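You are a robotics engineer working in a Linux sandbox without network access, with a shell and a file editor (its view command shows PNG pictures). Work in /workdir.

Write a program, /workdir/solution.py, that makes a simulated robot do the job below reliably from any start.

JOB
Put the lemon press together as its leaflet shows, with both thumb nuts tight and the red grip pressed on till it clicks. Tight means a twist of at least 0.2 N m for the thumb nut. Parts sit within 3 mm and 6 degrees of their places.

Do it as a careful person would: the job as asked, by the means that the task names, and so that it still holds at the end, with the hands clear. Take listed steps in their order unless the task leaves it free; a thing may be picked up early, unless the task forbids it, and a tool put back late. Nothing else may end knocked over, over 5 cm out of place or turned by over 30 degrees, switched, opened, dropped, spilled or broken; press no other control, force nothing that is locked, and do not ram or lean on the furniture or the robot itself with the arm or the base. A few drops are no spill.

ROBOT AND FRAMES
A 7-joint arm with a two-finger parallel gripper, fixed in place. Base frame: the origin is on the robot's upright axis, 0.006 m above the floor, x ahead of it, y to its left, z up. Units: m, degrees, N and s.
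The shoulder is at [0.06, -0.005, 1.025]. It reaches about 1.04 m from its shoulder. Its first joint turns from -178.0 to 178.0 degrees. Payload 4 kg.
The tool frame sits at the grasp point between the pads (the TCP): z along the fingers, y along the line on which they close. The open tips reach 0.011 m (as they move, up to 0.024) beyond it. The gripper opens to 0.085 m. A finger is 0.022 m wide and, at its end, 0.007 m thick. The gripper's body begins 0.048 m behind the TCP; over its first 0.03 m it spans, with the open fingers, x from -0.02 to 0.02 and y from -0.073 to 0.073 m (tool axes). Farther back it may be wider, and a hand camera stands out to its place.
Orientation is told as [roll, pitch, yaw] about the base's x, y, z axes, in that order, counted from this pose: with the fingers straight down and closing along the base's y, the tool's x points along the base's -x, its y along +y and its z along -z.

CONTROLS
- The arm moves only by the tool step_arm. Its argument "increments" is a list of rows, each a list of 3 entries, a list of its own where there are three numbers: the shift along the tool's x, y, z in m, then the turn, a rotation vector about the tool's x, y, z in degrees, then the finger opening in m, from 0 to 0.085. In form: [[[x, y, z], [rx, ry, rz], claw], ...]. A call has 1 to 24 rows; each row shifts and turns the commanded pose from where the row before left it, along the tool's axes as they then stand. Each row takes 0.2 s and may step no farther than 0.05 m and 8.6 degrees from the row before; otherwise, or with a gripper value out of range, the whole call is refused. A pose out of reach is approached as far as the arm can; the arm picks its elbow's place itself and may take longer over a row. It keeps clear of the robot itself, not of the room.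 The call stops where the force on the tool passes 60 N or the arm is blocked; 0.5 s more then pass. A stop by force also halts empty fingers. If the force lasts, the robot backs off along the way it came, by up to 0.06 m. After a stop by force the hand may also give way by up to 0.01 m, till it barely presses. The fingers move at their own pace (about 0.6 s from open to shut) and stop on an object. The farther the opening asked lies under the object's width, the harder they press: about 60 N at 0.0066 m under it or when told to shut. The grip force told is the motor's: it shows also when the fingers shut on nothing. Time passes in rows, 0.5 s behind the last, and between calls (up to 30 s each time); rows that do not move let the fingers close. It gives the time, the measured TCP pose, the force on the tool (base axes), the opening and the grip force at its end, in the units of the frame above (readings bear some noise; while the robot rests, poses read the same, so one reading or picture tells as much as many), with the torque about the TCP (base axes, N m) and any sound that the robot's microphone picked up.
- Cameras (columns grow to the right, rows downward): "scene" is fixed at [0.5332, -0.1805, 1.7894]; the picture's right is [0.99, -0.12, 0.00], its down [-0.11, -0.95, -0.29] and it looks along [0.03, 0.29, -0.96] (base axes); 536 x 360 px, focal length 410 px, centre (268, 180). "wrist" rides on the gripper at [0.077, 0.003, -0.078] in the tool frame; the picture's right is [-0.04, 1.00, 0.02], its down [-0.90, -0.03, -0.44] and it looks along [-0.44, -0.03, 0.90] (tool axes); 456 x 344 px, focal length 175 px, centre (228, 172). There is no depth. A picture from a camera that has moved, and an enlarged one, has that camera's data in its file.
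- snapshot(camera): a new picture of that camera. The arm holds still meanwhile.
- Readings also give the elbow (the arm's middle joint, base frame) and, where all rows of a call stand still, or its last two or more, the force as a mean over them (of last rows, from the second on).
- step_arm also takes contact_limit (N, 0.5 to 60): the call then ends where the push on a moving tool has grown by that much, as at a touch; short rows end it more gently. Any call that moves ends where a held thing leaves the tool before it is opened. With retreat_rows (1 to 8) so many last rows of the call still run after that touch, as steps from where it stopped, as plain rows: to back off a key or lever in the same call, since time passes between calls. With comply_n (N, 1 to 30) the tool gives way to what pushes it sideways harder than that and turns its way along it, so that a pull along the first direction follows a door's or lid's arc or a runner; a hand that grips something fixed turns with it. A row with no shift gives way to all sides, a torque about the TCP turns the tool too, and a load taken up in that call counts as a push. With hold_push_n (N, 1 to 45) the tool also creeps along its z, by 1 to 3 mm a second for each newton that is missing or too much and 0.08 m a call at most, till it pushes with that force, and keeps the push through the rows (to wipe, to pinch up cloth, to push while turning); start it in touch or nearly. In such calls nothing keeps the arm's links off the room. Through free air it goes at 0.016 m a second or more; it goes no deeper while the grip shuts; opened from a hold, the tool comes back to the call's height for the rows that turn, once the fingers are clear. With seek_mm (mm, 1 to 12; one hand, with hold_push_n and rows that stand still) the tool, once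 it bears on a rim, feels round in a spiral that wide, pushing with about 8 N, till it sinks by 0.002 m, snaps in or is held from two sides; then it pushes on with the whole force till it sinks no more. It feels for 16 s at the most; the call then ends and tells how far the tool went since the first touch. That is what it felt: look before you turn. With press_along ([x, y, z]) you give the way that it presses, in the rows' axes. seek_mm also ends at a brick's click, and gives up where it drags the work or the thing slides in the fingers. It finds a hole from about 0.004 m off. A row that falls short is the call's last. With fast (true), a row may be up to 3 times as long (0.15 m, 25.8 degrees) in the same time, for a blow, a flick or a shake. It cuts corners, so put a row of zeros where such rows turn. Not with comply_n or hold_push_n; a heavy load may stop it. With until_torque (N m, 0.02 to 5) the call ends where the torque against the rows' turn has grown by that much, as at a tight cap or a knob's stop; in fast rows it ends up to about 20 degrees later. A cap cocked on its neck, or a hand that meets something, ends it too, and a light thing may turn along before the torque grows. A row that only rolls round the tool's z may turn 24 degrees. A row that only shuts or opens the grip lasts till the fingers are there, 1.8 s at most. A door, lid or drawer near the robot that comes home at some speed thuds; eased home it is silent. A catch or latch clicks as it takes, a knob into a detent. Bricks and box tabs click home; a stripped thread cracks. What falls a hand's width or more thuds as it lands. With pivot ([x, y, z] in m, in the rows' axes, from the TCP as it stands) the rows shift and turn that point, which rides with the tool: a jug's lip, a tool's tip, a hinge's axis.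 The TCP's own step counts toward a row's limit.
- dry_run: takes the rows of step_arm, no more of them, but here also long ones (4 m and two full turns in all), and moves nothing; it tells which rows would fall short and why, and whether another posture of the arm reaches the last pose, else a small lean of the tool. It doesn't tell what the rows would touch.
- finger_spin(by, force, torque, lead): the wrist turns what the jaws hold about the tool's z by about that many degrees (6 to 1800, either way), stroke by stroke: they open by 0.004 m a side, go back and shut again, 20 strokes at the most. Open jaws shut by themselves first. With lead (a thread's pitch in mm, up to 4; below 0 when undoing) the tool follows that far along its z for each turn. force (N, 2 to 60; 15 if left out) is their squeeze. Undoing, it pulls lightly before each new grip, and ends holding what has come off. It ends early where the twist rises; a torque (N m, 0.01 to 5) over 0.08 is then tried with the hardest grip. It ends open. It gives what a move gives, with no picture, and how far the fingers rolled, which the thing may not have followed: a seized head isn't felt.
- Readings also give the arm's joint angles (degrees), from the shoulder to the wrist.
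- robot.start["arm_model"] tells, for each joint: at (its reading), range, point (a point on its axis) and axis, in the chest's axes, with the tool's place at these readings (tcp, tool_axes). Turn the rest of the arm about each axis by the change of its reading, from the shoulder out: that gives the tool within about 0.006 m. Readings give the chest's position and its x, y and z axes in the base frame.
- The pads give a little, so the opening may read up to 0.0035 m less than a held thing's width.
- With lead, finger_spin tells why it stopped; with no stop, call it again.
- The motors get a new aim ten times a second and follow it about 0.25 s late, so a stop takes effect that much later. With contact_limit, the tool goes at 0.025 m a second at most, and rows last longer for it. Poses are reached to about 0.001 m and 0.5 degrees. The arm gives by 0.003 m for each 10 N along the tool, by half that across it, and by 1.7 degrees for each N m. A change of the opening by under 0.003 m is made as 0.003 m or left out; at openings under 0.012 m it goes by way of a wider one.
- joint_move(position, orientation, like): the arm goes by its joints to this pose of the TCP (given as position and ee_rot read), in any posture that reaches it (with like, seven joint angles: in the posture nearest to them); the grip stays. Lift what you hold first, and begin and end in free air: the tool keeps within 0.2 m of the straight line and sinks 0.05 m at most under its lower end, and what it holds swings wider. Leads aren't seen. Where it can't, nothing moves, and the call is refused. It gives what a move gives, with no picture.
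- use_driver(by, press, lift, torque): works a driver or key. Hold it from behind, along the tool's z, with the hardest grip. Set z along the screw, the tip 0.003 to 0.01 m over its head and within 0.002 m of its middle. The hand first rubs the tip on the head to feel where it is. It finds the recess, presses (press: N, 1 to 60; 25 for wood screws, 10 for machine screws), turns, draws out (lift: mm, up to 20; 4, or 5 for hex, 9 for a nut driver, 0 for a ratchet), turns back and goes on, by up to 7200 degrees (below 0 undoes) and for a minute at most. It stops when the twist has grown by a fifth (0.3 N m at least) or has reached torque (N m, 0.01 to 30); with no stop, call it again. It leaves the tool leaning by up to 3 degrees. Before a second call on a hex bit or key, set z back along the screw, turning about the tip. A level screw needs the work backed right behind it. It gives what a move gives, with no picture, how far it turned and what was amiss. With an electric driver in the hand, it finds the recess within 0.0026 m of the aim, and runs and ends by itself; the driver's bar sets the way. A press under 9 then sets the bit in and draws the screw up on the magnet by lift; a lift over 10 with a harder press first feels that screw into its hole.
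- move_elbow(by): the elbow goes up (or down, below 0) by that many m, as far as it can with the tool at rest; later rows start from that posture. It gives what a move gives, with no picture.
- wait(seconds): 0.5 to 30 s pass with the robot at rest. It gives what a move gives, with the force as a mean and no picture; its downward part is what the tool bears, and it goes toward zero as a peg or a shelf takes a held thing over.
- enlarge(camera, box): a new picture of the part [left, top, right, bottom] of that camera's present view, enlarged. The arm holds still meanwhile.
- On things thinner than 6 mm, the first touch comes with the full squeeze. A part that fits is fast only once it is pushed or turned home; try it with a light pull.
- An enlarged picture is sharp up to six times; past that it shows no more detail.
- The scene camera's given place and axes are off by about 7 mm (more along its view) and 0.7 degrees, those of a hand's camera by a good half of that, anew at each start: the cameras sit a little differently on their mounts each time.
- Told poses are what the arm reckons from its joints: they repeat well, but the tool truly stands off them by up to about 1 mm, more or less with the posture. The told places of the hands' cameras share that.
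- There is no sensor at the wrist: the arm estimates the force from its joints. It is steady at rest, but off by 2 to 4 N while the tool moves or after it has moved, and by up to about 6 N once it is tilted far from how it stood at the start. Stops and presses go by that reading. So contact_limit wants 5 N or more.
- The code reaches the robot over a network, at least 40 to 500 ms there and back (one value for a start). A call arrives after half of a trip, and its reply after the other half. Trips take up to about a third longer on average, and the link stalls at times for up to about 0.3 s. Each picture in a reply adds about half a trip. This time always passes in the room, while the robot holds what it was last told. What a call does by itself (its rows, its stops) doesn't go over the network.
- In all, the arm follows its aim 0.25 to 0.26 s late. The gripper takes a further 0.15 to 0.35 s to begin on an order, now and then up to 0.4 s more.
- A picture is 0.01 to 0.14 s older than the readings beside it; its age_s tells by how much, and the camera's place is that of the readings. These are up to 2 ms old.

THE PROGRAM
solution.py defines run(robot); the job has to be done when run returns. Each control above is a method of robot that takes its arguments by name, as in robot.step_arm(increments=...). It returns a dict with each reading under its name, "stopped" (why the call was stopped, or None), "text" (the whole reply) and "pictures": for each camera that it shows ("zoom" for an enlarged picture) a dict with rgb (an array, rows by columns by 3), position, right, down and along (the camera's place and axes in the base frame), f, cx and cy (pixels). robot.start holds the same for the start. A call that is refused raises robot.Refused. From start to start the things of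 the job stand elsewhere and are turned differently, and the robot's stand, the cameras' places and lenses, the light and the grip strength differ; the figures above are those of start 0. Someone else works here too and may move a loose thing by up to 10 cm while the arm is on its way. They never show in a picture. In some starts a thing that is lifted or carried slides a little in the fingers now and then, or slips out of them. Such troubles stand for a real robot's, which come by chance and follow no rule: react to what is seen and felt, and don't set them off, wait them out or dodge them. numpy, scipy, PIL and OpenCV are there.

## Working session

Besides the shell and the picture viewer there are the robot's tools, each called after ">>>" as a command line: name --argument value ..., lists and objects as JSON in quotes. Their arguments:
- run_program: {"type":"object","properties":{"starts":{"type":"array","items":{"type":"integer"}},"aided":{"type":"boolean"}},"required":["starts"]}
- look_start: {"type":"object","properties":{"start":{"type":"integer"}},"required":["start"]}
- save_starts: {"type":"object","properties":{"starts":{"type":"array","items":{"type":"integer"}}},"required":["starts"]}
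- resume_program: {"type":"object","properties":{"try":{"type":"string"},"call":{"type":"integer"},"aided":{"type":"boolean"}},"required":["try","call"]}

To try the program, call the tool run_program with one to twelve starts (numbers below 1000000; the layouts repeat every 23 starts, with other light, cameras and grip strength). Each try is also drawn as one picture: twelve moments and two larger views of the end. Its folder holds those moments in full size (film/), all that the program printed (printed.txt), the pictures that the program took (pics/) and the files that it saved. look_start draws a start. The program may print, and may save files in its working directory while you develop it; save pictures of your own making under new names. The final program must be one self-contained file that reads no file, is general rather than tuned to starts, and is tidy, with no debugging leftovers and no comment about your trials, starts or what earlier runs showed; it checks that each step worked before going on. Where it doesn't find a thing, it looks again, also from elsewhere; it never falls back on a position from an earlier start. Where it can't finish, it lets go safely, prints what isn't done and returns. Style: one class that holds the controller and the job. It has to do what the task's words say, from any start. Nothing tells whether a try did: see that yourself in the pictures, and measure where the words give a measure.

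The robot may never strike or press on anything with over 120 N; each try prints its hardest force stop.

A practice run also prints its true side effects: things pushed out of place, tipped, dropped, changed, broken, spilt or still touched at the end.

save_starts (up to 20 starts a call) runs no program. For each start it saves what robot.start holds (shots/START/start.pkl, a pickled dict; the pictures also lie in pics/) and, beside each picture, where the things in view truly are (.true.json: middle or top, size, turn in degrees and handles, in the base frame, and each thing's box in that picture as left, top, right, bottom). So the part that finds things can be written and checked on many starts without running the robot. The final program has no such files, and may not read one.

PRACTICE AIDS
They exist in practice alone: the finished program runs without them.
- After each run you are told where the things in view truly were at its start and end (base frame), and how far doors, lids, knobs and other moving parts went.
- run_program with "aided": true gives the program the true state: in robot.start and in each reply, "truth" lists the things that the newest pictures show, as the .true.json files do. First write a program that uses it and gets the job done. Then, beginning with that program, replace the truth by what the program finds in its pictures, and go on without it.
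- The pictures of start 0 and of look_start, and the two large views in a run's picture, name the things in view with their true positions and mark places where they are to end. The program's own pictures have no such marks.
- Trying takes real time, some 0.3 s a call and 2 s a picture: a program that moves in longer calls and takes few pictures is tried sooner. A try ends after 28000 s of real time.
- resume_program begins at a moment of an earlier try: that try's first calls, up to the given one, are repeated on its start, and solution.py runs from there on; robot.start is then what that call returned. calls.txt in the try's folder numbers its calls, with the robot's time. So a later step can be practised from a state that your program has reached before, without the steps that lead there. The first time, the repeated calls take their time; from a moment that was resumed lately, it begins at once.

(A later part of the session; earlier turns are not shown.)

>>> run_program --starts '[29,33,34,32,46,47,49,50]' --aided true

```text
start 29: the program ran to its end; ended at 2006 s after 1522 calls; force stops 0; side effects: none; picture: runs/024_start29/film.png
truly, at the start (base frame, m): lemon press base middle [0.659, 0.137, 0.833], turned -170.0 degrees; steel beaker middle [0.664, -0.17, 0.776], turned -175.0 degrees; short sleeve middle [0.402, 0.49, 0.769], turned 69.0 degrees; short sleeve middle [0.461, 0.244, 0.781], turned 23.0 degrees; ring bridge middle [0.359, 0.287, 0.763], turned 41.0 degrees; pip strainer middle [0.75, -0.297, 0.763], turned 134.0 degrees; reamer cone middle [0.753, -0.096, 0.769], turned -88.0 degrees; domed plunger middle [0.951, -0.05, 0.799], turned 129.0 degrees; long sleeve middle [0.415, 0.197, 0.792], turned 112.0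 degrees; long sleeve middle [0.502, 0.294, 0.792], turned -79.0 degrees; crossbar middle [0.304, 0.367, 0.764], turned -164.0 degrees; guide bush middle [0.889, 0.002, 0.749], turned -5.0 degrees; thumb nut middle [0.47, 0.412, 0.759], turned -81.0 degrees; thumb nut middle [0.558, 0.462, 0.747], turned 42.0 degrees; palm grip middle [0.801, -0.127, 0.766], turned -34.0 degrees; peg board middle [0.399, 0.32, 0.753], turned -57.0 degrees
truly, at the end (base frame, m): lemon press base middle [0.659, 0.137, 0.833], turned -170.0 degrees; steel beaker middle [0.658, 0.138, 0.783], turned -89.0 degrees; short sleeve middle [0.593, 0.126, 0.787], turned -176.0 degrees; short sleeve middle [0.725, 0.149, 0.787], turned 138.0 degrees; ring bridge middle [0.658, 0.137, 0.82], turned 10.0 degrees; pip strainer middle [0.658, 0.137, 0.83], turned -140.0 degrees; domed plunger middle [0.658, 0.136, 0.887], turned -132.0 degrees; long sleeve middle [0.725, 0.149, 0.864], turned 107.0 degrees; long sleeve middle [0.593, 0.125, 0.864], turned -175.0 degrees; crossbar middle [0.658, 0.137, 0.909], turned -170.0 degrees; guide bush middle [0.658, 0.136, 0.914], turned -10.0 degrees; thumb nut middle [0.593, 0.125, 0.922], turned 70.0 degrees; thumb nut middle [0.725, 0.149, 0.922], turned 88.0 degrees; palm grip middle [0.658, 0.136, 0.951], turned -25.0 degrees
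steel beaker: it is not where it was seen
domed plunger: it is nowhere to be seen
domed plunger: it is nowhere to be seen
domed plunger: it is nowhere to be seen
domed plunger: it is nowhere to be seen
domed plunger: it is nowhere to be seen
domed plunger: it is nowhere to be seen
domed plunger: it is nowhere to be seen
domed plunger: it is nowhere to be seen
domed plunger: it is nowhere to be seen
thumb nut: it is not where it was seen
The lemon press is assembled.

start 33: the program ran to its end; ended at 1365 s after 937 calls; force stops 0; side effects: none; picture: runs/024_start33/film.png
truly, at the start (base frame, m): lemon press base middle [0.544, -0.207, 0.839], turned -71.0 degrees; steel beaker middle [0.328, -0.524, 0.785], turned 136.0 degrees; short sleeve middle [0.421, 0.047, 0.787], turned -63.0 degrees; short sleeve middle [0.456, 0.018, 0.787], turned 49.0 degrees; ring bridge middle [0.415, 0.142, 0.77], turned -7.0 degrees; pip strainer middle [0.345, -0.634, 0.771], turned 98.0 degrees; reamer cone middle [0.443, -0.582, 0.778], turned 14.0 degrees; domed plunger middle [0.559, -0.513, 0.817], turned -46.0 degrees; long sleeve middle [0.407, 0.001, 0.798], turned -150.0 degrees; long sleeve middle [0.507, 0.019, 0.798], turned -90.0 degrees; crossbar middle [0.435, 0.218, 0.771], turned -14.0 degrees; guide bush middle [0.594, 0.022, 0.768], turned -65.0 degrees; thumb nut middle [0.61, 0.17, 0.766], turned 29.0 degrees; thumb nut middle [0.581, -0.439, 0.767], turned -176.0 degrees; palm grip middle [0.479, -0.438, 0.774], turned -90.0 degrees; draining board middle [0.431, -0.526, 0.753], turned -82.0 degrees
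truly, at the end (base frame, m): lemon press base middle [0.544, -0.208, 0.839], turned -71.0 degrees; steel beaker middle [0.543, -0.208, 0.789], turned -175.0 degrees; short sleeve middle [0.565, -0.27, 0.793], turned -88.0 degrees; ring bridge middle [0.544, -0.208, 0.826], turned 109.0 degrees; pip strainer middle [0.544, -0.208, 0.835], turned 28.0 degrees; domed plunger middle [0.546, -0.208, 0.891], turned 108.0 degrees; long sleeve middle [0.566, -0.27, 0.869], turned 65.0 degrees; long sleeve middle [0.523, -0.146, 0.869], turned 29.0 degrees; crossbar middle [0.545, -0.208, 0.913], turned -71.0 degrees; guide bush middle [0.545, -0.208, 0.918], turned -108.0 degrees; thumb nut middle [0.565, -0.269, 0.926], turned -142.0 degrees; thumb nut middle [0.523, -0.146, 0.926], turned -112.0 degrees; palm grip middle [0.546, -0.208, 0.954], turned 123.0 degrees
short sleeve: the arm was stopped on its way
short sleeve: the arm was stopped on its way
short sleeve: the arm was stopped on its way
The lemon press is assembled.

start 34: the program ran to its end; ended at 1315 s after 966 calls; force stops 0; side effects: none; picture: runs/024_start34/film.png
truly, at the start (base frame, m): lemon press base middle [0.528, -0.118, 0.838], turned -147.0 degrees; steel beaker middle [0.424, -0.433, 0.785], turned -32.0 degrees; short sleeve middle [0.476, 0.05, 0.789], turned -67.0 degrees; short sleeve middle [0.431, 0.018, 0.789], turned -179.0 degrees; ring bridge middle [0.377, 0.139, 0.772], turned -23.0 degrees; pip strainer middle [0.425, -0.547, 0.772], turned 33.0 degrees; reamer cone middle [0.514, -0.606, 0.779], turned -15.0 degrees; domed plunger middle [0.604, -0.411, 0.817], turned -148.0 degrees; long sleeve middle [0.427, 0.046, 0.799], turned -31.0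 degrees; long sleeve middle [0.363, 0.016, 0.799], turned 108.0 degrees; crossbar middle [0.378, 0.208, 0.773], turned -1.0 degrees; guide bush middle [0.717, -0.46, 0.759], turned 28.0 degrees; thumb nut middle [0.629, 0.198, 0.757], turned 82.0 degrees; thumb nut middle [0.644, 0.119, 0.757], turned 111.0 degrees; palm grip middle [0.492, -0.433, 0.775], turned 125.0 degrees; lemon press leaflet middle [0.787, -0.13, 0.882], turned -84.0 degrees
truly, at the end (base frame, m): lemon press base middle [0.528, -0.118, 0.838], turned -147.0 degrees; steel beaker middle [0.529, -0.119, 0.791], turned -104.0 degrees; short sleeve middle [0.475, -0.153, 0.794], turned -34.0 degrees; short sleeve middle [0.581, -0.085, 0.794], turned 20.0 degrees; ring bridge middle [0.528, -0.119, 0.826], turned -147.0 degrees; pip strainer middle [0.528, -0.12, 0.835], turned -130.0 degrees; domed plunger middle [0.529, -0.119, 0.889], turned -41.0 degrees; long sleeve middle [0.475, -0.152, 0.868], turned 3.0 degrees; long sleeve middle [0.581, -0.084, 0.868], turned 167.0 degrees; crossbar middle [0.529, -0.119, 0.91], turned 33.0 degrees; guide bush middle [0.529, -0.119, 0.915], turned 123.0 degrees; thumb nut middle [0.581, -0.084, 0.923], turned 27.0 degrees; thumb nut middle [0.475, -0.153, 0.923], turned 21.0 degrees; palm grip middle [0.529, -0.119, 0.95], turned 92.0 degrees
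short sleeve: it slipped out of the fingers
pip strainer: it is not where it was seen
The lemon press is assembled.

start 32: the program ran to its end; ended at 570 s after 445 calls; force stops 0; side effects: none; picture: runs/024_start32/film.png
truly, at the start (base frame, m): lemon press base middle [0.588, -0.118, 0.821], turned -87.0 degrees; steel beaker middle [0.385, -0.414, 0.768], turned 54.0 degrees; short sleeve middle [0.498, -0.022, 0.76], turned 39.0 degrees; short sleeve middle [0.536, 0.05, 0.771], turned -70.0 degrees; ring bridge middle [0.412, 0.129, 0.755], turned -1.0 degrees; pip strainer middle [0.6, -0.626, 0.755], turned 0.0 degrees; reamer cone middle [0.513, -0.576, 0.761], turned -162.0 degrees; domed plunger middle [0.661, -0.523, 0.799], turned 86.0 degrees; long sleeve middle [0.353, 0.058, 0.782], turned 30.0 degrees; long sleeve middle [0.471, 0.051, 0.782], turned 144.0 degrees; crossbar middle [0.399, 0.199, 0.756], turned -162.0 degrees; guide bush middle [0.597, -0.383, 0.753], turned 118.0 degrees; thumb nut middle [0.65, 0.144, 0.74], turned 124.0 degrees; thumb nut middle [0.658, 0.074, 0.74], turned -12.0 degrees; palm grip middle [0.38, -0.567, 0.758], turned -25.0 degrees; peg board middle [0.463, 0.117, 0.746], turned -84.0 degrees
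truly, at the end (base frame, m): lemon press base middle [0.588, -0.118, 0.821], turned -87.0 degrees; steel beaker middle [0.587, -0.119, 0.773], turned 57.0 degrees; short sleeve middle [0.592, -0.181, 0.777], turned 66.0 degrees; ring bridge middle [0.588, -0.118, 0.808], turned -86.0 degrees; pip strainer middle [0.588, -0.117, 0.818], turned -11.0 degrees; domed plunger middle [0.587, -0.116, 0.871], turned 45.0 degrees; long sleeve middle [0.592, -0.181, 0.85], turned 23.0 degrees; long sleeve middle [0.471, 0.051, 0.782], turned 144.0 degrees; crossbar middle [0.399, 0.199, 0.756], turned -162.0 degrees; guide bush middle [0.597, -0.383, 0.753], turned 118.0 degrees; thumb nut middle [0.65, 0.144, 0.74], turned 124.0 degrees; thumb nut middle [0.658, 0.074, 0.74], turned -12.0 degrees; palm grip middle [0.38, -0.567, 0.758], turned -25.0 degrees
long sleeve: the hand can't get at it
long sleeve: the hand can't get at it
long sleeve: the hand can't get at it
long sleeve: the hand can't get at it
long sleeve: the hand can't get at it
long sleeve: the hand can't get at it
long sleeve: the hand can't get at it
long sleeve: the hand can't get at it
long sleeve: the hand can't get at it
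long sleeve: the hand can't get at it
long sleeve: the hand can't get at it
long sleeve: the hand can't get at it
long sleeve: the hand can't get at it
long sleeve: the hand can't get at it
long sleeve: the hand can't get at it
long sleeve: the hand can't get at it
long sleeve: the hand can't get at it
long sleeve: the hand can't get at it
Stopped, as the long sleeve could not be fitted. Not done: long sleeve, crossbar, guide bush, thumb nut, thumb nut, palm grip

start 46: the program ran to its end; ended at 1430 s after 1053 calls; force stops 0; side effects: none; picture: runs/024_start46/film.png
truly, at the start (base frame, m): lemon press base middle [0.612, 0.175, 0.827], turned 93.0 degrees; steel beaker middle [0.684, -0.071, 0.77], turned -67.0 degrees; short sleeve middle [0.206, 0.314, 0.763], turned 92.0 degrees; short sleeve middle [0.499, 0.335, 0.763], turned 41.0 degrees; ring bridge middle [0.277, 0.37, 0.757], turned 26.0 degrees; pip strainer middle [0.764, -0.189, 0.757], turned 22.0 degrees; reamer cone middle [0.764, -0.03, 0.763], turned 10.0 degrees; domed plunger middle [0.857, 0.009, 0.803], turned -60.0 degrees; long sleeve middle [0.397, 0.311, 0.785], turned 164.0 degrees; long sleeve middle [0.466, 0.361, 0.785], turned -30.0 degrees; crossbar middle [0.253, 0.448, 0.758], turned -145.0 degrees; guide bush middle [0.909, 0.091, 0.743], turned 138.0 degrees; thumb nut middle [0.486, 0.555, 0.742], turned -22.0 degrees; thumb nut middle [0.489, 0.426, 0.753], turned 97.0 degrees; palm grip middle [0.842, -0.163, 0.759], turned -77.0 degrees; peg board middle [0.354, 0.405, 0.747], turned -55.0 degrees
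truly, at the end (base frame, m): lemon press base middle [0.612, 0.175, 0.827], turned 93.0 degrees; steel beaker middle [0.612, 0.174, 0.777], turned 161.0 degrees; short sleeve middle [0.616, 0.109, 0.781], turned -130.0 degrees; short sleeve middle [0.609, 0.242, 0.781], turned -94.0 degrees; ring bridge middle [0.613, 0.175, 0.814], turned 93.0 degrees; pip strainer middle [0.614, 0.175, 0.823], turned 70.0 degrees; domed plunger middle [0.614, 0.174, 0.88], turned 66.0 degrees; long sleeve middle [0.616, 0.109, 0.858], turned 25.0 degrees; long sleeve middle [0.609, 0.242, 0.858], turned 112.0 degrees; crossbar middle [0.613, 0.175, 0.902], turned -87.0 degrees; guide bush middle [0.614, 0.175, 0.907], turned 120.0 degrees; thumb nut middle [0.609, 0.242, 0.915], turned -129.0 degrees; thumb nut middle [0.616, 0.109, 0.915], turned 66.0 degrees; palm grip middle [0.614, 0.174, 0.943], turned -75.0 degrees
domed plunger: it sits askew in the fingers
domed plunger: it slipped out of the fingers
The lemon press is assembled.

start 47: the program ran to its end; ended at 1396 s after 1244 calls; force stops 0; side effects: none; picture: runs/024_start47/film.png
truly, at the start (base frame, m): lemon press base middle [0.556, 0.307, 0.828], turned -63.0 degrees; steel beaker middle [0.52, 0.018, 0.774], turned 114.0 degrees; short sleeve middle [0.282, 0.342, 0.778], turned -89.0 degrees; short sleeve middle [0.214, 0.633, 0.766], turned 145.0 degrees; ring bridge middle [0.201, 0.391, 0.761], turned -121.0 degrees; pip strainer middle [0.761, 0.013, 0.761], turned 116.0 degrees; reamer cone middle [0.613, 0.068, 0.767], turned 148.0 degrees; domed plunger middle [0.785, 0.169, 0.795], turned 124.0 degrees; long sleeve middle [0.316, 0.355, 0.788], turned 94.0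 degrees; long sleeve middle [0.321, 0.406, 0.788], turned -95.0 degrees; crossbar middle [0.112, 0.449, 0.759], turned -120.0 degrees; guide bush middle [0.631, 0.2, 0.759], turned 23.0 degrees; thumb nut middle [0.281, 0.564, 0.757], turned -21.0 degrees; thumb nut middle [0.415, 0.5, 0.748], turned 68.0 degrees; palm grip middle [0.717, -0.118, 0.752], turned -69.0 degrees; peg board middle [0.237, 0.434, 0.751], turned -41.0 degrees
truly, at the end (base frame, m): lemon press base middle [0.555, 0.307, 0.828], turned -63.0 degrees; short sleeve middle [0.527, 0.364, 0.783], turned -171.0 degrees; short sleeve middle [0.584, 0.25, 0.783], turned 111.0 degrees; ring bridge middle [0.555, 0.308, 0.815], turned 117.0 degrees; pip strainer middle [0.556, 0.307, 0.825], turned -152.0 degrees; domed plunger middle [0.557, 0.307, 0.879], turned -176.0 degrees; long sleeve middle [0.584, 0.25, 0.858], turned -75.0 degrees; long sleeve middle [0.527, 0.365, 0.858], turned 51.0 degrees; crossbar middle [0.556, 0.308, 0.901], turned -64.0 degrees; guide bush middle [0.556, 0.307, 0.906], turned -40.0 degrees; thumb nut middle [0.584, 0.25, 0.913], turned 1.0 degrees; thumb nut middle [0.527, 0.365, 0.914], turned -174.0 degrees; palm grip middle [0.717, -0.118, 0.752], turned -69.0 degrees
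long sleeve: it is not where it was seen
thumb nut: it is not where it was seen
thumb nut: the fingers did not get round it
thumb nut: the fingers did not get round it
thumb nut: the fingers did not get round it
thumb nut: it is not where it was seen
thumb nut: it slipped out of the fingers
thumb nut: the press was not in its place
Stopped, as a thumb nut does not come tight. Not done: thumb nut, palm grip

start 49: the program ran to its end; ended at 1430 s after 1001 calls; force stops 0; side effects: none; picture: runs/024_start49/film.png
truly, at the start (base frame, m): lemon press base middle [0.484, 0.202, 0.824], turned -112.0 degrees; steel beaker middle [0.637, -0.098, 0.769], turned -170.0 degrees; short sleeve middle [0.526, 0.398, 0.762], turned 60.0 degrees; short sleeve middle [0.432, 0.314, 0.762], turned -139.0 degrees; ring bridge middle [0.251, 0.362, 0.756], turned -151.0 degrees; pip strainer middle [0.699, -0.155, 0.756], turned 67.0 degrees; reamer cone middle [0.752, -0.022, 0.762], turned -49.0 degrees; domed plunger middle [0.829, 0.021, 0.801], turned 159.0 degrees; long sleeve middle [0.338, 0.287, 0.783], turned -68.0 degrees; long sleeve middle [0.36, 0.332, 0.783], turned -66.0 degrees; crossbar middle [0.192, 0.435, 0.757], turned -176.0 degrees; guide bush middle [0.816, 0.082, 0.754], turned 154.0 degrees; thumb nut middle [0.393, 0.399, 0.752], turned -168.0 degrees; thumb nut middle [0.36, 0.46, 0.752], turned 127.0 degrees; palm grip middle [0.654, 0.005, 0.758], turned -44.0 degrees; draining board middle [0.72, -0.031, 0.739], turned -37.0 degrees
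truly, at the end (base frame, m): lemon press base middle [0.487, 0.199, 0.824], turned -112.0 degrees; ring bridge middle [0.487, 0.2, 0.811], turned 68.0 degrees; pip strainer middle [0.487, 0.201, 0.82], turned 60.0 degrees; domed plunger middle [0.488, 0.199, 0.875], turned -134.0 degrees; long sleeve middle [0.462, 0.14, 0.853], turned -136.0 degrees; long sleeve middle [0.512, 0.259, 0.853], turned -132.0 degrees; crossbar middle [0.487, 0.199, 0.897], turned -112.0 degrees; guide bush middle [0.488, 0.199, 0.902], turned -92.0 degrees; thumb nut middle [0.511, 0.259, 0.909], turned -141.0 degrees; thumb nut middle [0.463, 0.139, 0.909], turned 125.0 degrees; palm grip middle [0.488, 0.199, 0.937], turned 84.0 degrees
domed plunger: it is nowhere to be seen
The lemon press is assembled.

start 50: the program ran to its end; ended at 2032 s after 1551 calls; force stops 0; side effects: none; picture: runs/024_start50/film.png
truly, at the start (base frame, m): lemon press base middle [0.5, 0.227, 0.828], turned 50.0 degrees; steel beaker middle [0.58, -0.007, 0.773], turned -72.0 degrees; short sleeve middle [0.356, 0.387, 0.764], turned 80.0 degrees; short sleeve middle [0.382, 0.448, 0.776], turned -22.0 degrees; ring bridge middle [0.19, 0.48, 0.758], turned -136.0 degrees; pip strainer middle [0.676, -0.108, 0.759], turned 30.0 degrees; reamer cone middle [0.785, -0.062, 0.759], turned -45.0 degrees; domed plunger middle [0.799, 0.133, 0.805], turned -117.0 degrees; long sleeve middle [0.321, 0.403, 0.787], turned 178.0 degrees; long sleeve middle [0.288, 0.388, 0.787], turned 83.0 degrees; crossbar middle [0.165, 0.546, 0.759], turned 42.0 degrees; guide bush middle [0.373, 0.502, 0.757], turned 90.0 degrees; thumb nut middle [0.326, 0.626, 0.755], turned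 -121.0 degrees; thumb nut middle [0.759, 0.179, 0.755], turned 135.0 degrees; palm grip middle [0.708, 0.058, 0.762], turned 18.0 degrees; peg board middle [0.26, 0.496, 0.749], turned -56.0 degrees
truly, at the end (base frame, m): lemon press base middle [0.491, 0.216, 0.828], turned 49.0 degrees; short sleeve middle [0.448, 0.166, 0.782], turned 102.0 degrees; ring bridge middle [0.491, 0.217, 0.815], turned -131.0 degrees; pip strainer middle [0.492, 0.216, 0.824], turned -40.0 degrees; domed plunger middle [0.493, 0.217, 0.88], turned -68.0 degrees; long sleeve middle [0.448, 0.166, 0.858], turned 163.0 degrees; crossbar middle [0.492, 0.216, 0.903], turned 49.0 degrees; guide bush middle [0.492, 0.216, 0.908], turned 110.0 degrees; thumb nut middle [0.448, 0.166, 0.915], turned 126.0 degrees; thumb nut middle [0.534, 0.266, 0.915], turned 88.0 degrees; palm grip middle [0.493, 0.217, 0.943], turned -37.0 degrees
thumb nut: it does not go into its seat
thumb nut: it does not go into its seat
thumb nut: it does not go into its seat
thumb nut: it does not go into its seat
thumb nut: it does not go into its seat
thumb nut: it does not go into its seat
thumb nut: it does not go into its seat
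The lemon press is assembled.
```

```bash
cd /workdir && ls && wc -l src/*.py && ls runs | tail -12
```

```text
dev_aided.py
dev_log.py
dev_reach.py
dev_survey.py
lib0.py
pics
runs
shots
solution.py
src
start0
tools
  113 src/00_head.py
  164 src/10_shapes.py
  193 src/15_parts.py
  174 src/20_vision.py
  143 src/22_calibrate.py
  208 src/24_search.py
  156 src/30_hand.py
  264 src/50_arm.py
  125 src/55_find.py
  522 src/60_work.py
    2 src/90_run.py
 2064 total
020_start7
021_start33
022_start7
023_start7
024_start29
024_start32
024_start33
024_start34
024_start46
024_start47
024_start49
024_start50
```

```bash
cd /workdir && cat src/60_work.py
```

```text
    # ------------------------------------------------------------ planning

    def seat_of(self, step):
        offset = np.array([step.x, 0, step.foot]) * self.base.scale
        return self.base.pose @ frame(offset)

    def free_spot(self):
        """A level place in easy reach, as far as may be from all things."""
        places, edges = self.spots[:, :2], self.spots[:, 2]
        room = cKDTree(self.obstacles()[:, :2]).query(places)[0]
        reach = np.linalg.norm(places - SHOULDER[:2], axis=1)
        cost = (20 * np.maximum(edges - 0.3, 0) + 20 * np.exp(-room / 0.04)
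                + 100 * np.maximum(abs(reach - 0.5) - 0.14, 0))
        return frame(np.r_[places[cost.argmin()], self.table])

    def lift_over(self, seat):
        """How far above a seat a part is when it is clear of the press."""
        skin = np.vstack([skin_of(thing) for thing in self.press()]) - seat[:3, 3]
        near = (apart(seat, self.base.pose) < 0.03) | (np.hypot(*skin.T[:2]) < 0.03)
        return skin[near, 2].max(initial=self.table + PEG - seat[2, 3]) + 0.01

    def placing(self, part, grasp, seat, points, tilts=(0,)):
        """The cheapest way to bring a part so held to a seat: its cost, the
        part's pose in the seat's frame, and the height of its release."""
        period, lift = KINDS[part.name].period, self.lift_over(seat)
        openings = (width_of(part), min(width_of(part) + RELEASE, OPEN))
        best = (np.inf, None, 0)
        for tilt in tilts:
            axes = spin(grasp[:3, 1] * np.radians(tilt))
            tilted = resting(altered(part, pose=frame(axes=axes)), 0).pose
            for yaw in range(0, 360, 180 if period == 180 else 15):
                twist = frame(axes=turn("z", yaw)) @ (tilted if tilt else frame())
                pose = seat @ twist @ grasp
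                if not (in_reach(pose) and in_reach(shifted(pose, UP * lift))):
                    continue
                for drop in HOLDS[part.name].drops:
                    cost = 1.5 * np.sqrt(drop) + 0.4 * abs(tilt)
                    if cost < best[0]:
                        cost += self.unease(shifted(pose, UP * drop * MM),
                                            openings, points)
                        if cost < best[0]:
                            best = (cost, twist, drop * MM)
        return best

    def ways_to_take(self, part, pitches, points):
        """All grasps that the part's place allows."""
        width, skin = width_of(part), skin_of(part)
        floor = min(skin[:, 2].min(), self.table + BOARD + 2 * MM) + 1.5 * MM
        poses = [part.pose]
        if part.name in REVERSIBLE and lean(part.pose) > 60:
            poses.append(swung(part, spin(np.pi * part.pose[:3, 0])).pose)
        for pose, pitch in itertools.product(poses, pitches):
            # A bar is taken by the facets of its boss.
            headings = (np.arange(5.6, 360, 11.25) if KINDS[part.name].period == 180
                        else np.arange(0, 360, 15) + bearing(pose[2].round(3)))
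            for heading in headings:
                tool = pose @ grasp_of(part, heading, pitch)
                sunk = max(floor - lowest(tool, finger_boxes(width)), 0)
                tool = shifted(tool, UP * sunk)
                if (sunk > 9 * MM or not in_reach(tool)
                        or not in_reach(shifted(tool, UP * 0.05))):
                    continue
                for slack, price in ((16 * MM, 2 * len(self.balked)), (8 * MM, 3)):
                    opening = min(width + slack, OPEN)
                    cost = price + self.unease(tool, (width, opening), points)
                    hand = np.vstack([BODY_BOXES, finger_boxes(opening)])
                    if cost == np.inf or clearances(tool, hand, skin).min() < 2.5 * MM:
                        continue
                    yield SimpleNamespace(
                        part=part, pose=pose, grasp=inv(pose) @ tool,
                        pitch=pitch, opening=opening,
                        cost=(cost + 0.5 * sunk / MM + 20 * abs(tool[2, 1])
                              + 0.005 * angle_between(tool, self.aim)))
                    if cost < 3:
                        break

    def best_way(self, parts, seat, pitches, aside):
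        """The grasp that best suits both a part's place and a seat, or None."""
        best, least = None, np.inf
        for part in parts:
            points, tried = self.obstacles(but=part), set()
            ways = self.ways_to_take(part, pitches, points)
            tilts = resting_tilts(part) if aside else (0,)
            for way in sorted(ways, key=lambda way: way.cost):
                fresh = way.pitch not in tried or KINDS[part.name].period == 180
                if fresh and way.cost < least:
                    tried.add(way.pitch)
                    way.cost += self.placing(part, way.grasp, seat, points, tilts)[0]
                    if way.cost < least:
                        best, least = altered(way, aside=aside), way.cost
        return best

    def choose(self, parts, step):
        """How to take one of the parts: for its seat if that can be done, else
        to stand it up nearer, or else to take away what is in its way."""
        ready = [part for part in parts if part.name == step.name
                 and (lean(part.pose) < 8 or part.name in REVERSIBLE)]
        direct = self.best_way(ready, self.seat_of(step), HOLDS[step.name].pitches,
                               False)
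        if direct and (direct.cost < 17 or direct.part.aside or self.balked):
            return direct
        spot, pitches = self.free_spot(), range(-180, 180, 10)
        way = self.best_way(parts, spot, pitches, True)
        if direct and not (way and way.cost + 10 < direct.cost):
            return direct
        near = [other for other in self.loose
                if any(apart(other.pose, part.pose) < 0.11 for part in parts)]
        way = way or self.best_way(near, spot, pitches, True)
        require(way, "the hand can't get at it")
        return way

    # -------------------------------------------------------------- taking

    def confirm_loose(self, part, found):
        """Takes over a loose part's new fit, or counts the part as strayed."""
        if found.support < SEEN:
            self.loose = [other for other in self.loose if other is not part]
            self.strayed = part
            self.misses.append(part)
            raise RuntimeError("it is not where it was seen")
        part.pose = found.pose

    def inspect(self, way):
        """Measures a loose part from close by."""
        views = []
        for side in (-1, 1):
            pose = way.pose @ way.grasp @ frame((0, side * 0.04, 0))
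            self.travel(self.clear(shifted(pose, UP * 0.08)))
            views.append(self.view(skin_of(way.part)))
        fits = [measure(guess, views, self.neighbours(way.part))
                for guess in rocked(way.part)]
        self.confirm_loose(way.part, max(fits, key=lambda found: found.support))

    def sight_loose(self, part):
        freedom = leeway(1.5, 0.7, 0, 2 * bool(KINDS[part.name].period))
        self.confirm_loose(part, fit(part, [self.view(skin_of(part))], freedom,
                                     3 * MM, self.neighbours(part)))

    def depth_round(self, part, tool):
        """How far the fingers reach down past the top of a part."""
        return skin_of(part)[:, 2].max() - lowest(tool, finger_boxes(self.claw))

    def take(self, way):
        part = way.part
        part.pose, self.claw = way.pose, way.opening
        rise = self.depth_round(part, part.pose @ way.grasp) + 0.012
        self.travel(shifted(part.pose @ way.grasp, UP * rise))
        self.sight_loose(part)
        pose = part.pose @ way.grasp
        self.settle(shifted(pose, UP * rise), 0.8 * MM)
        short = self.descend(self.tool[2, 3] - pose[2, 3], 4 * MM, 7)
        down = short < 4.5 * MM
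        if down:
            if short > 1.5 * MM:    # a finger stands on a board
                self.move(shifted(self.aim, UP * 1.5 * MM))
            self.sight_loose(part)
            self.set_claw(width_of(part) - HOLDS[part.name].squeeze)
        if not (down and self.gripping
                and abs(self.opening + MM - width_of(part)) < 3.5 * MM):
            self.set_claw(way.opening)
            self.balked.append(pose)
            raise RuntimeError("the fingers did not get round it")
        self.loose = [other for other in self.loose if other is not part]
        self.held = altered(part, pose=inv(self.tool) @ part.pose,
                            aside=way.aside, tilts=resting_tilts(part))
        self.held.pose[1, 3] -= to_world(self.held, UP * HOLDS[part.name].height)[1]
        self.sounds = ""
        self.lift()
        self.sight_held()

    def lift(self):
        """Draws the held part up off its pegs, unless it sticks."""
        start, force = self.aim, self.reply["contact_force"][2]
        for height in (0.012, 0.04):
            self.move(shifted(start, UP * height), 0.01)
            if force - self.reply["contact_force"][2] > 10:
                self.move(start, 3 * MM)
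                self.strayed = self.release()
                raise RuntimeError("it is stuck")

    def fetch(self, step):
        self.search(step.name)
        parts = [part for part in self.loose if part.name == step.name]
        require(parts, "it is nowhere to be seen")
        way = self.choose(parts, step)
        self.claw = way.opening
        self.inspect(way)
        self.take(self.choose([way.part], step))

    def sight_held(self):
        """Measures how the part sits in the fingers, where it may have slid."""
        part, = self.in_hand()
        period, skin = KINDS[part.name].period, skin_of(part)
        views = [altered(self.view(np.vstack([skin, skin - UP * 6 * MM])), load=[])]
        pinch = to_world(part, UP * HOLDS[part.name].height)
        freedom = leeway(1, 0.5, 0.6, 3 * bool(period),
                         pivot=pinch - part.pose[:3, 3])
        found = fit(part, views, freedom, 3 * MM)
        axis = UP if period else self.tool[:3, 1]
        angles = (0, -20, 20) if period == 60 else (0, -7, 7)
        guesses = [altered(guess, pose=shifted(guess.pose, -UP * slide * MM))
                   for guess in [swung(part, spin(axis * np.radians(angle)), pinch)
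                                 for angle in angles]
                   for slide in (-3, 0, 4, 8, 12)]
        slid = best_fit(guesses, views, 3 * freedom)
        if slid.support > found.support + 0.1:
            found = slid
        if found.support < SEEN:
            self.held.aside = True
            raise RuntimeError("it sits askew in the fingers")
        self.held.pose = inv(self.tool) @ found.pose

    # ------------------------------------------------------------- placing

    def tool_for(self, pose, above=0.0):
        """The tool's pose that brings the held part to, or above, this pose."""
        return shifted(pose, UP * above) @ inv(self.held.pose)

    def foot(self):
        return self.in_hand()[0].pose[2, 3]

    def release(self):
        """Opens the fingers and draws them off the part."""
        part, = self.in_hand()
        self.held = None
        self.set_claw(width_of(part) + RELEASE)
        self.draw_off(part)
        return part

    def draw_off(self, part):
        rise = self.depth_round(part, self.tool) + 0.012
        self.move(shifted(self.aim, UP * rise), 0.008)

    def set_aside(self):
        """Sets the held part down on a free spot of the table."""
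        spot = self.free_spot()
        near = np.linalg.norm(self.spots[:, :2] - spot[:2, 3], axis=1) < 0.025
        self.spots[near, 2] += 0.5
        cost, twist, _ = self.placing(self.held, inv(self.held.pose), spot,
                                      self.obstacles(), self.held.tilts)
        require(cost < np.inf, "there is no room to set it down")
        self.travel(self.tool_for(spot @ twist, PEG))
        short = self.descend(PEG + 6 * MM, 2 * MM, 6)
        require(short > 2 * MM, "nothing bears it")
        self.loose.append(self.release())

    def vantage(self, hover, side, marks):
        """A pose to one side of hover from which the marks show well."""
        def merit(pose):
            seen = in_sight(self.view_from(pose), marks)
            return seen.mean() - 2 * np.linalg.norm((pose - hover)[:3, 3])

        ahead = turn("z", posture(hover)[1])
        return max((self.clear(shifted(hover, ahead @ [-back, side * 0.045, 0]))
                    for back in (0, 0.03, 0.06, 0.09, 0.12, 0.16)), key=merit)

    def guides_of(self, step):
        """What guides a step's part, each with the points to be looked at."""
        guides = [thing for thing in self.press() if thing.name in step.guides] or [
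            altered(self.base, solid=ROD_TIP,
                    pose=self.base.pose @ frame((x * self.base.scale, 0, 0)))
            for x in ([step.x] if step.x else [-ROD_X * MM, ROD_X * MM])]
        for guide in guides:
            skin = guide.solid.skin[:, :3]
            skin = skin[np.hypot(*skin.T[:2]) < 0.04]
            yield guide, to_world(guide, skin[skin[:, 2] > skin[:, 2].max() - 0.025])

    def sight_seat(self, step, hover):
        """Measures the press from two sides; gives the seat's pose."""
        whole, close = [], []
        marks = [points for _, points in self.guides_of(step)]
        for side in (-1, 1):
            self.travel(self.vantage(hover, side, np.vstack(marks)))
            whole.append(self.view(skin_of(self.base)))
            close += [self.view(points) for points in marks]
        base = fit(self.base, whole + close, leeway(2, 0.5, 0, 2), 4 * MM,
                   self.seated)
        self.confirm_press(base)
        self.shift_press(self.base, base.pose)
        places = []
        for guide, _ in self.guides_of(step):
            others = [thing for thing in self.seated if thing is not guide]
            found = fit(guide, close, leeway(1.5, 0.7), 3 * MM, others)
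            places.append((found if found.support > 0.8 * SEEN else guide).pose[:3, 3])
        seat = self.seat_of(step)
        seat[:2, 3] = np.mean(places, 0)[:2]
        if KINDS[step.name].period == 180:
            seat[:3, :3] = turn("z", bearing(places[1] - places[0]))
        return seat

    def insert(self, step, seat, drop):
        """Lowers the held part into its seat, feeling round where it is stopped."""
        entry, caught, home = to_world(
            self.base, np.outer([step.entry, step.caught, step.foot], UP))[:, 2]
        end = home + (drop or -1.5 * MM)
        require(self.descend(self.foot() - entry - 6 * MM, 5 * MM, 9) < 3 * MM,
                "something is in the way to its seat")
        for miss, offset in enumerate(FEELING):
            if miss:
                self.move(shifted(self.aim, UP * 5 * MM), 3 * MM)
            if self.foot() > entry:
                self.sight_held()
            above = self.tool_for(shifted(seat, offset), self.foot() - home)
            self.settle(above, 0.45 * MM if self.foot() > entry else 3 * MM)
            first = max(min(self.foot(), entry) - 0.012, end)
            if self.descend(self.foot() - first, 1.5 * MM, 7) < 1.5 * MM:
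                self.descend(self.foot() - end - 0.012, 5 * MM, 12)
                self.descend(self.foot() - end, 1.5 * MM, 8)
            if self.foot() < caught:
                return
        raise RuntimeError("it does not go into its seat")

    def put(self, step):
        seat = self.seat_of(step)
        lift = self.lift_over(seat)
        cost, twist, drop = self.placing(self.held, inv(self.held.pose), seat,
                                         self.obstacles())
        if cost == np.inf:
            self.held.aside = True
            raise RuntimeError("so held, it can't be brought to its seat")
        seat = self.sight_seat(step, self.tool_for(seat @ twist, lift)) @ twist
        self.sight_held()
        self.travel(self.tool_for(seat, lift))
        self.confirm_press(fit(self.base, [self.view(skin_of(self.base))],
                               leeway(1.5, 0.5, 0, 1), 3 * MM, self.seated))
        self.insert(step, seat, drop)
        if step.name == "thumb nut":
            self.twists = []
            self.turn_nut(180, 7.6, NUT_TIGHT)      # onto the first thread
        self.strayed = self.release()

    def check_seat(self, step):
        """Counts the part that was let go over its seat as seated, if it is."""
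        part, seat = self.strayed, self.seat_of(step)
        yaw = bearing(part.pose[:, 0]) - bearing(seat[:, 0])
        yaw *= KINDS[part.name].period != 180
        home = altered(part, pose=seat @ frame(axes=turn("z", yaw)))
        hover, views = self.clear(self.aim), []
        for side in (-1, 1):
            self.travel(self.vantage(hover, side, skin_of(home)))
            views.append(self.view(skin_of(home)))
        found = measure(home, views, self.press())
        elsewhere = measure(part, views, self.press())
        if elsewhere.support > found.support + 0.05:
            found = elsewhere
        if found.support < SEEN:
            self.search(part.name)
            self.strayed = part if self.missing(part.name) else None
            raise RuntimeError("it does not show in its seat")
        self.strayed = None
        off = middle_of(found) - middle_of(home)
        spare = step.caught - step.foot if step.name in FASTENED else 0
        if np.hypot(*off[:2]) > 5 * MM or off[2] > spare + 3 * MM or lean(found.pose) > 6:
            self.loose.append(found)
            raise RuntimeError("it does not sit right")
        self.seated.append(found)

    # ----------------------------------------------------------- fastening

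    def turn_nut(self, by, pace, twist):
        """Turns the gripped nut on, as far as the wrist allows; tells whether
        it resists by that twist more than it did while it ran free."""
        self.roll(np.clip(self.wrist + WRIST_SWING, 1, by), pace, THREAD_LEAD,
                  until_torque=twist + 0.08)
        self.twists.append(self.reply["torque"][2])
        return ("torque" in self.stopped
                or self.twists[-1] > np.median(self.twists[:20]) + twist)

    def over_nut(self, nut):
        return frame(nut.pose[:3, 3]) @ grasp_of(nut, posture(self.aim)[1], 0)

    def sight_nut(self, nut):
        """Measures a nut on its rod, and the press, which it may have turned."""
        bar, = (thing for thing in self.seated if thing.name == "crossbar")
        views = [self.view(np.vstack([skin_of(nut), bar.pose[:3, 3]]))]
        found = best_fit([swung(bar, turn("z", -angle), nut.pose[:3, 3])
                          for angle in range(0, 17, 4)], views,
                         leeway(1, 0, 0, 2), others=[nut])
        if found.support > SEEN:
            self.shift_press(bar, found.pose)
        found = best_fit(yawed(nut), views, leeway(1, 2, 0, 8), 5 * MM)
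        if found.support > SEEN:
            nut.pose = found.pose
        elif not self.gripping:
            self.strayed = self.seated.pop()
            raise RuntimeError("it does not show on its rod")

    def regrip(self, nut):
        """Takes a nut by two of its flats, with the wrist rolled back."""
        self.set_claw(width_of(nut) + NUT_SLACK)
        room = WRIST_SWING - self.wrist
        askew = (posture(self.aim)[1] + room - bearing(nut.pose[:, 0])) % 60
        self.roll(askew - room)
        self.sight_nut(nut)
        self.settle(self.over_nut(nut), 0.7 * MM)
        self.set_claw(width_of(nut) - HOLDS[nut.name].squeeze)

    def tighten(self, nut):
        """Bears down on a nut, so that the base stands firmer, and turns it by
        degrees. It is tight if it twice resists enough or takes the press along."""
        if self.wrist + WRIST_SWING < 70:
            self.regrip(nut)
        self.move(shifted(self.aim, -UP * 8 * MM), 2 * MM)
        stand, signs = self.base.pose, 0
        for _ in range(12):
            signs += self.turn_nut(5, 2, NUT_TIGHT)
            self.sight_nut(nut)
            signs += 2 * (angle_between(stand, self.base.pose) > 2.5)
            if signs >= 2:
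                break
        self.move(at_height(self.aim, self.tool[2, 3]), 2 * MM)
        self.set_claw(width_of(nut) + NUT_SLACK)
        return signs >= 2

    def screw_down(self, nut, seat):
        """Runs a started nut down its rod, the last turn in small portions, and
        tightens it."""
        self.claw = width_of(nut) + NUT_SLACK
        self.travel(shifted(self.over_nut(nut), UP * 0.025))
        require(self.descend(0.025, 4 * MM, 7) < 3 * MM,
                "the fingers did not get round it")
        for _ in range(MOST_PORTIONS):
            if not self.gripping or self.wrist + WRIST_SWING < PORTION:
                self.regrip(nut)
            stand, gap = self.base.pose, nut.pose[2, 3] - seat[2, 3]
            by = np.clip(360 * (gap - 1.3 * MM) / THREAD_LEAD, PORTION, 180)
            resists = self.turn_nut(by, 7.6, NUT_SEATED)
            self.sight_nut(nut)
            if (resists and gap < 3 * MM or angle_between(stand, self.base.pose) > 2
                    ) and self.tighten(nut):
                break
        else:
            self.set_claw(width_of(nut) + NUT_SLACK)
            raise TimeoutError("a thumb nut does not come tight")
        self.draw_off(nut)
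        if gap > 3 * MM:
            raise TimeoutError("a thumb nut jams on its rod")

    def press_home(self, grip):
        """Pushes on the seated grip with the shut fingers until it clicks."""
        top = to_world(grip, UP * KINDS[grip.name].height)
        above = frame(top + UP * (tip_reach(0) + 0.012),
                      hand_axes(posture(self.aim)[1]))
        for force in (25, 45, 45):
            if "snap" in self.sounds or "click" in self.sounds:
                return
            self.travel(above)
            self.set_claw(0)
            self.settle(above, 0.8 * MM)
            self.descend(0.018, 1.5 * MM, 6)
            self.follow([self.aim] * 12, hold_push_n=force)
            self.move(shifted(above, UP * 0.04), 0.008)
            self.aim = self.tool
        if not ("snap" in self.sounds or "click" in self.sounds):
            raise TimeoutError("the grip does not click")

    # ------------------------------------------------------- the whole job

    def advance(self, step):
        """Does the next thing that a step needs; tells whether it is done."""
        if len(self.seated) > STEPS.index(step):
            if step.name == "thumb nut":
                self.screw_down(self.seated[-1], self.seat_of(step))
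            if step.name == "palm grip":
                self.press_home(self.seated[-1])
            return True
        if self.held and self.held.aside:
            self.set_aside()
        elif self.held:
            self.put(step)
        elif (self.strayed and self.strayed.name == step.name
              and apart(self.strayed.pose, self.seat_of(step)) < 0.02):
            self.check_seat(step)
        else:
            self.fetch(step)
        return False

    def carry_out(self, step):
        self.balked = []
        for _ in range(MOST_ACTIONS):
            try:
                if self.advance(step):
                    return
            except (RuntimeError, self.robot.Refused) as setback:
                print(f"{step.name}: {setback}")
                if not self.held:
                    self.rise()
        raise TimeoutError(f"the {step.name} could not be fitted")

    def let_down(self):
        """Lowers the held part onto whatever is under it, and lets it go."""
        self.descend(self.foot() - self.table + 0.01, 4 * MM, 7)
        self.strayed = self.release()

    def retreat(self):
        self.rise()
        self.claw = OPEN
        self.travel(self.clear(polar_pose(
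            bearing(wrist_of(self.aim)), 0.4, WORK_HEIGHTS[1] + 0.1, 0, 0)))

    def withdraw(self):
        """Sets down what the hand still holds and takes it clear of the press."""
        for action in (self.set_aside, self.let_down, self.retreat):
            if bool(self.held) != (action == self.retreat):
                with contextlib.suppress(RuntimeError, TimeoutError,
                                         self.robot.Refused):
                    action()

    def work(self):
        steps = list(STEPS)
        try:
            self.survey()
            while steps:
                self.carry_out(steps[0])
                steps.pop(0)
            print("The lemon press is assembled.")
        except (RuntimeError, TimeoutError, self.robot.Refused) as reason:
            print(f"Stopped, as {reason}. Not done:",
                  ", ".join(step.name for step in steps))
        self.withdraw()
```

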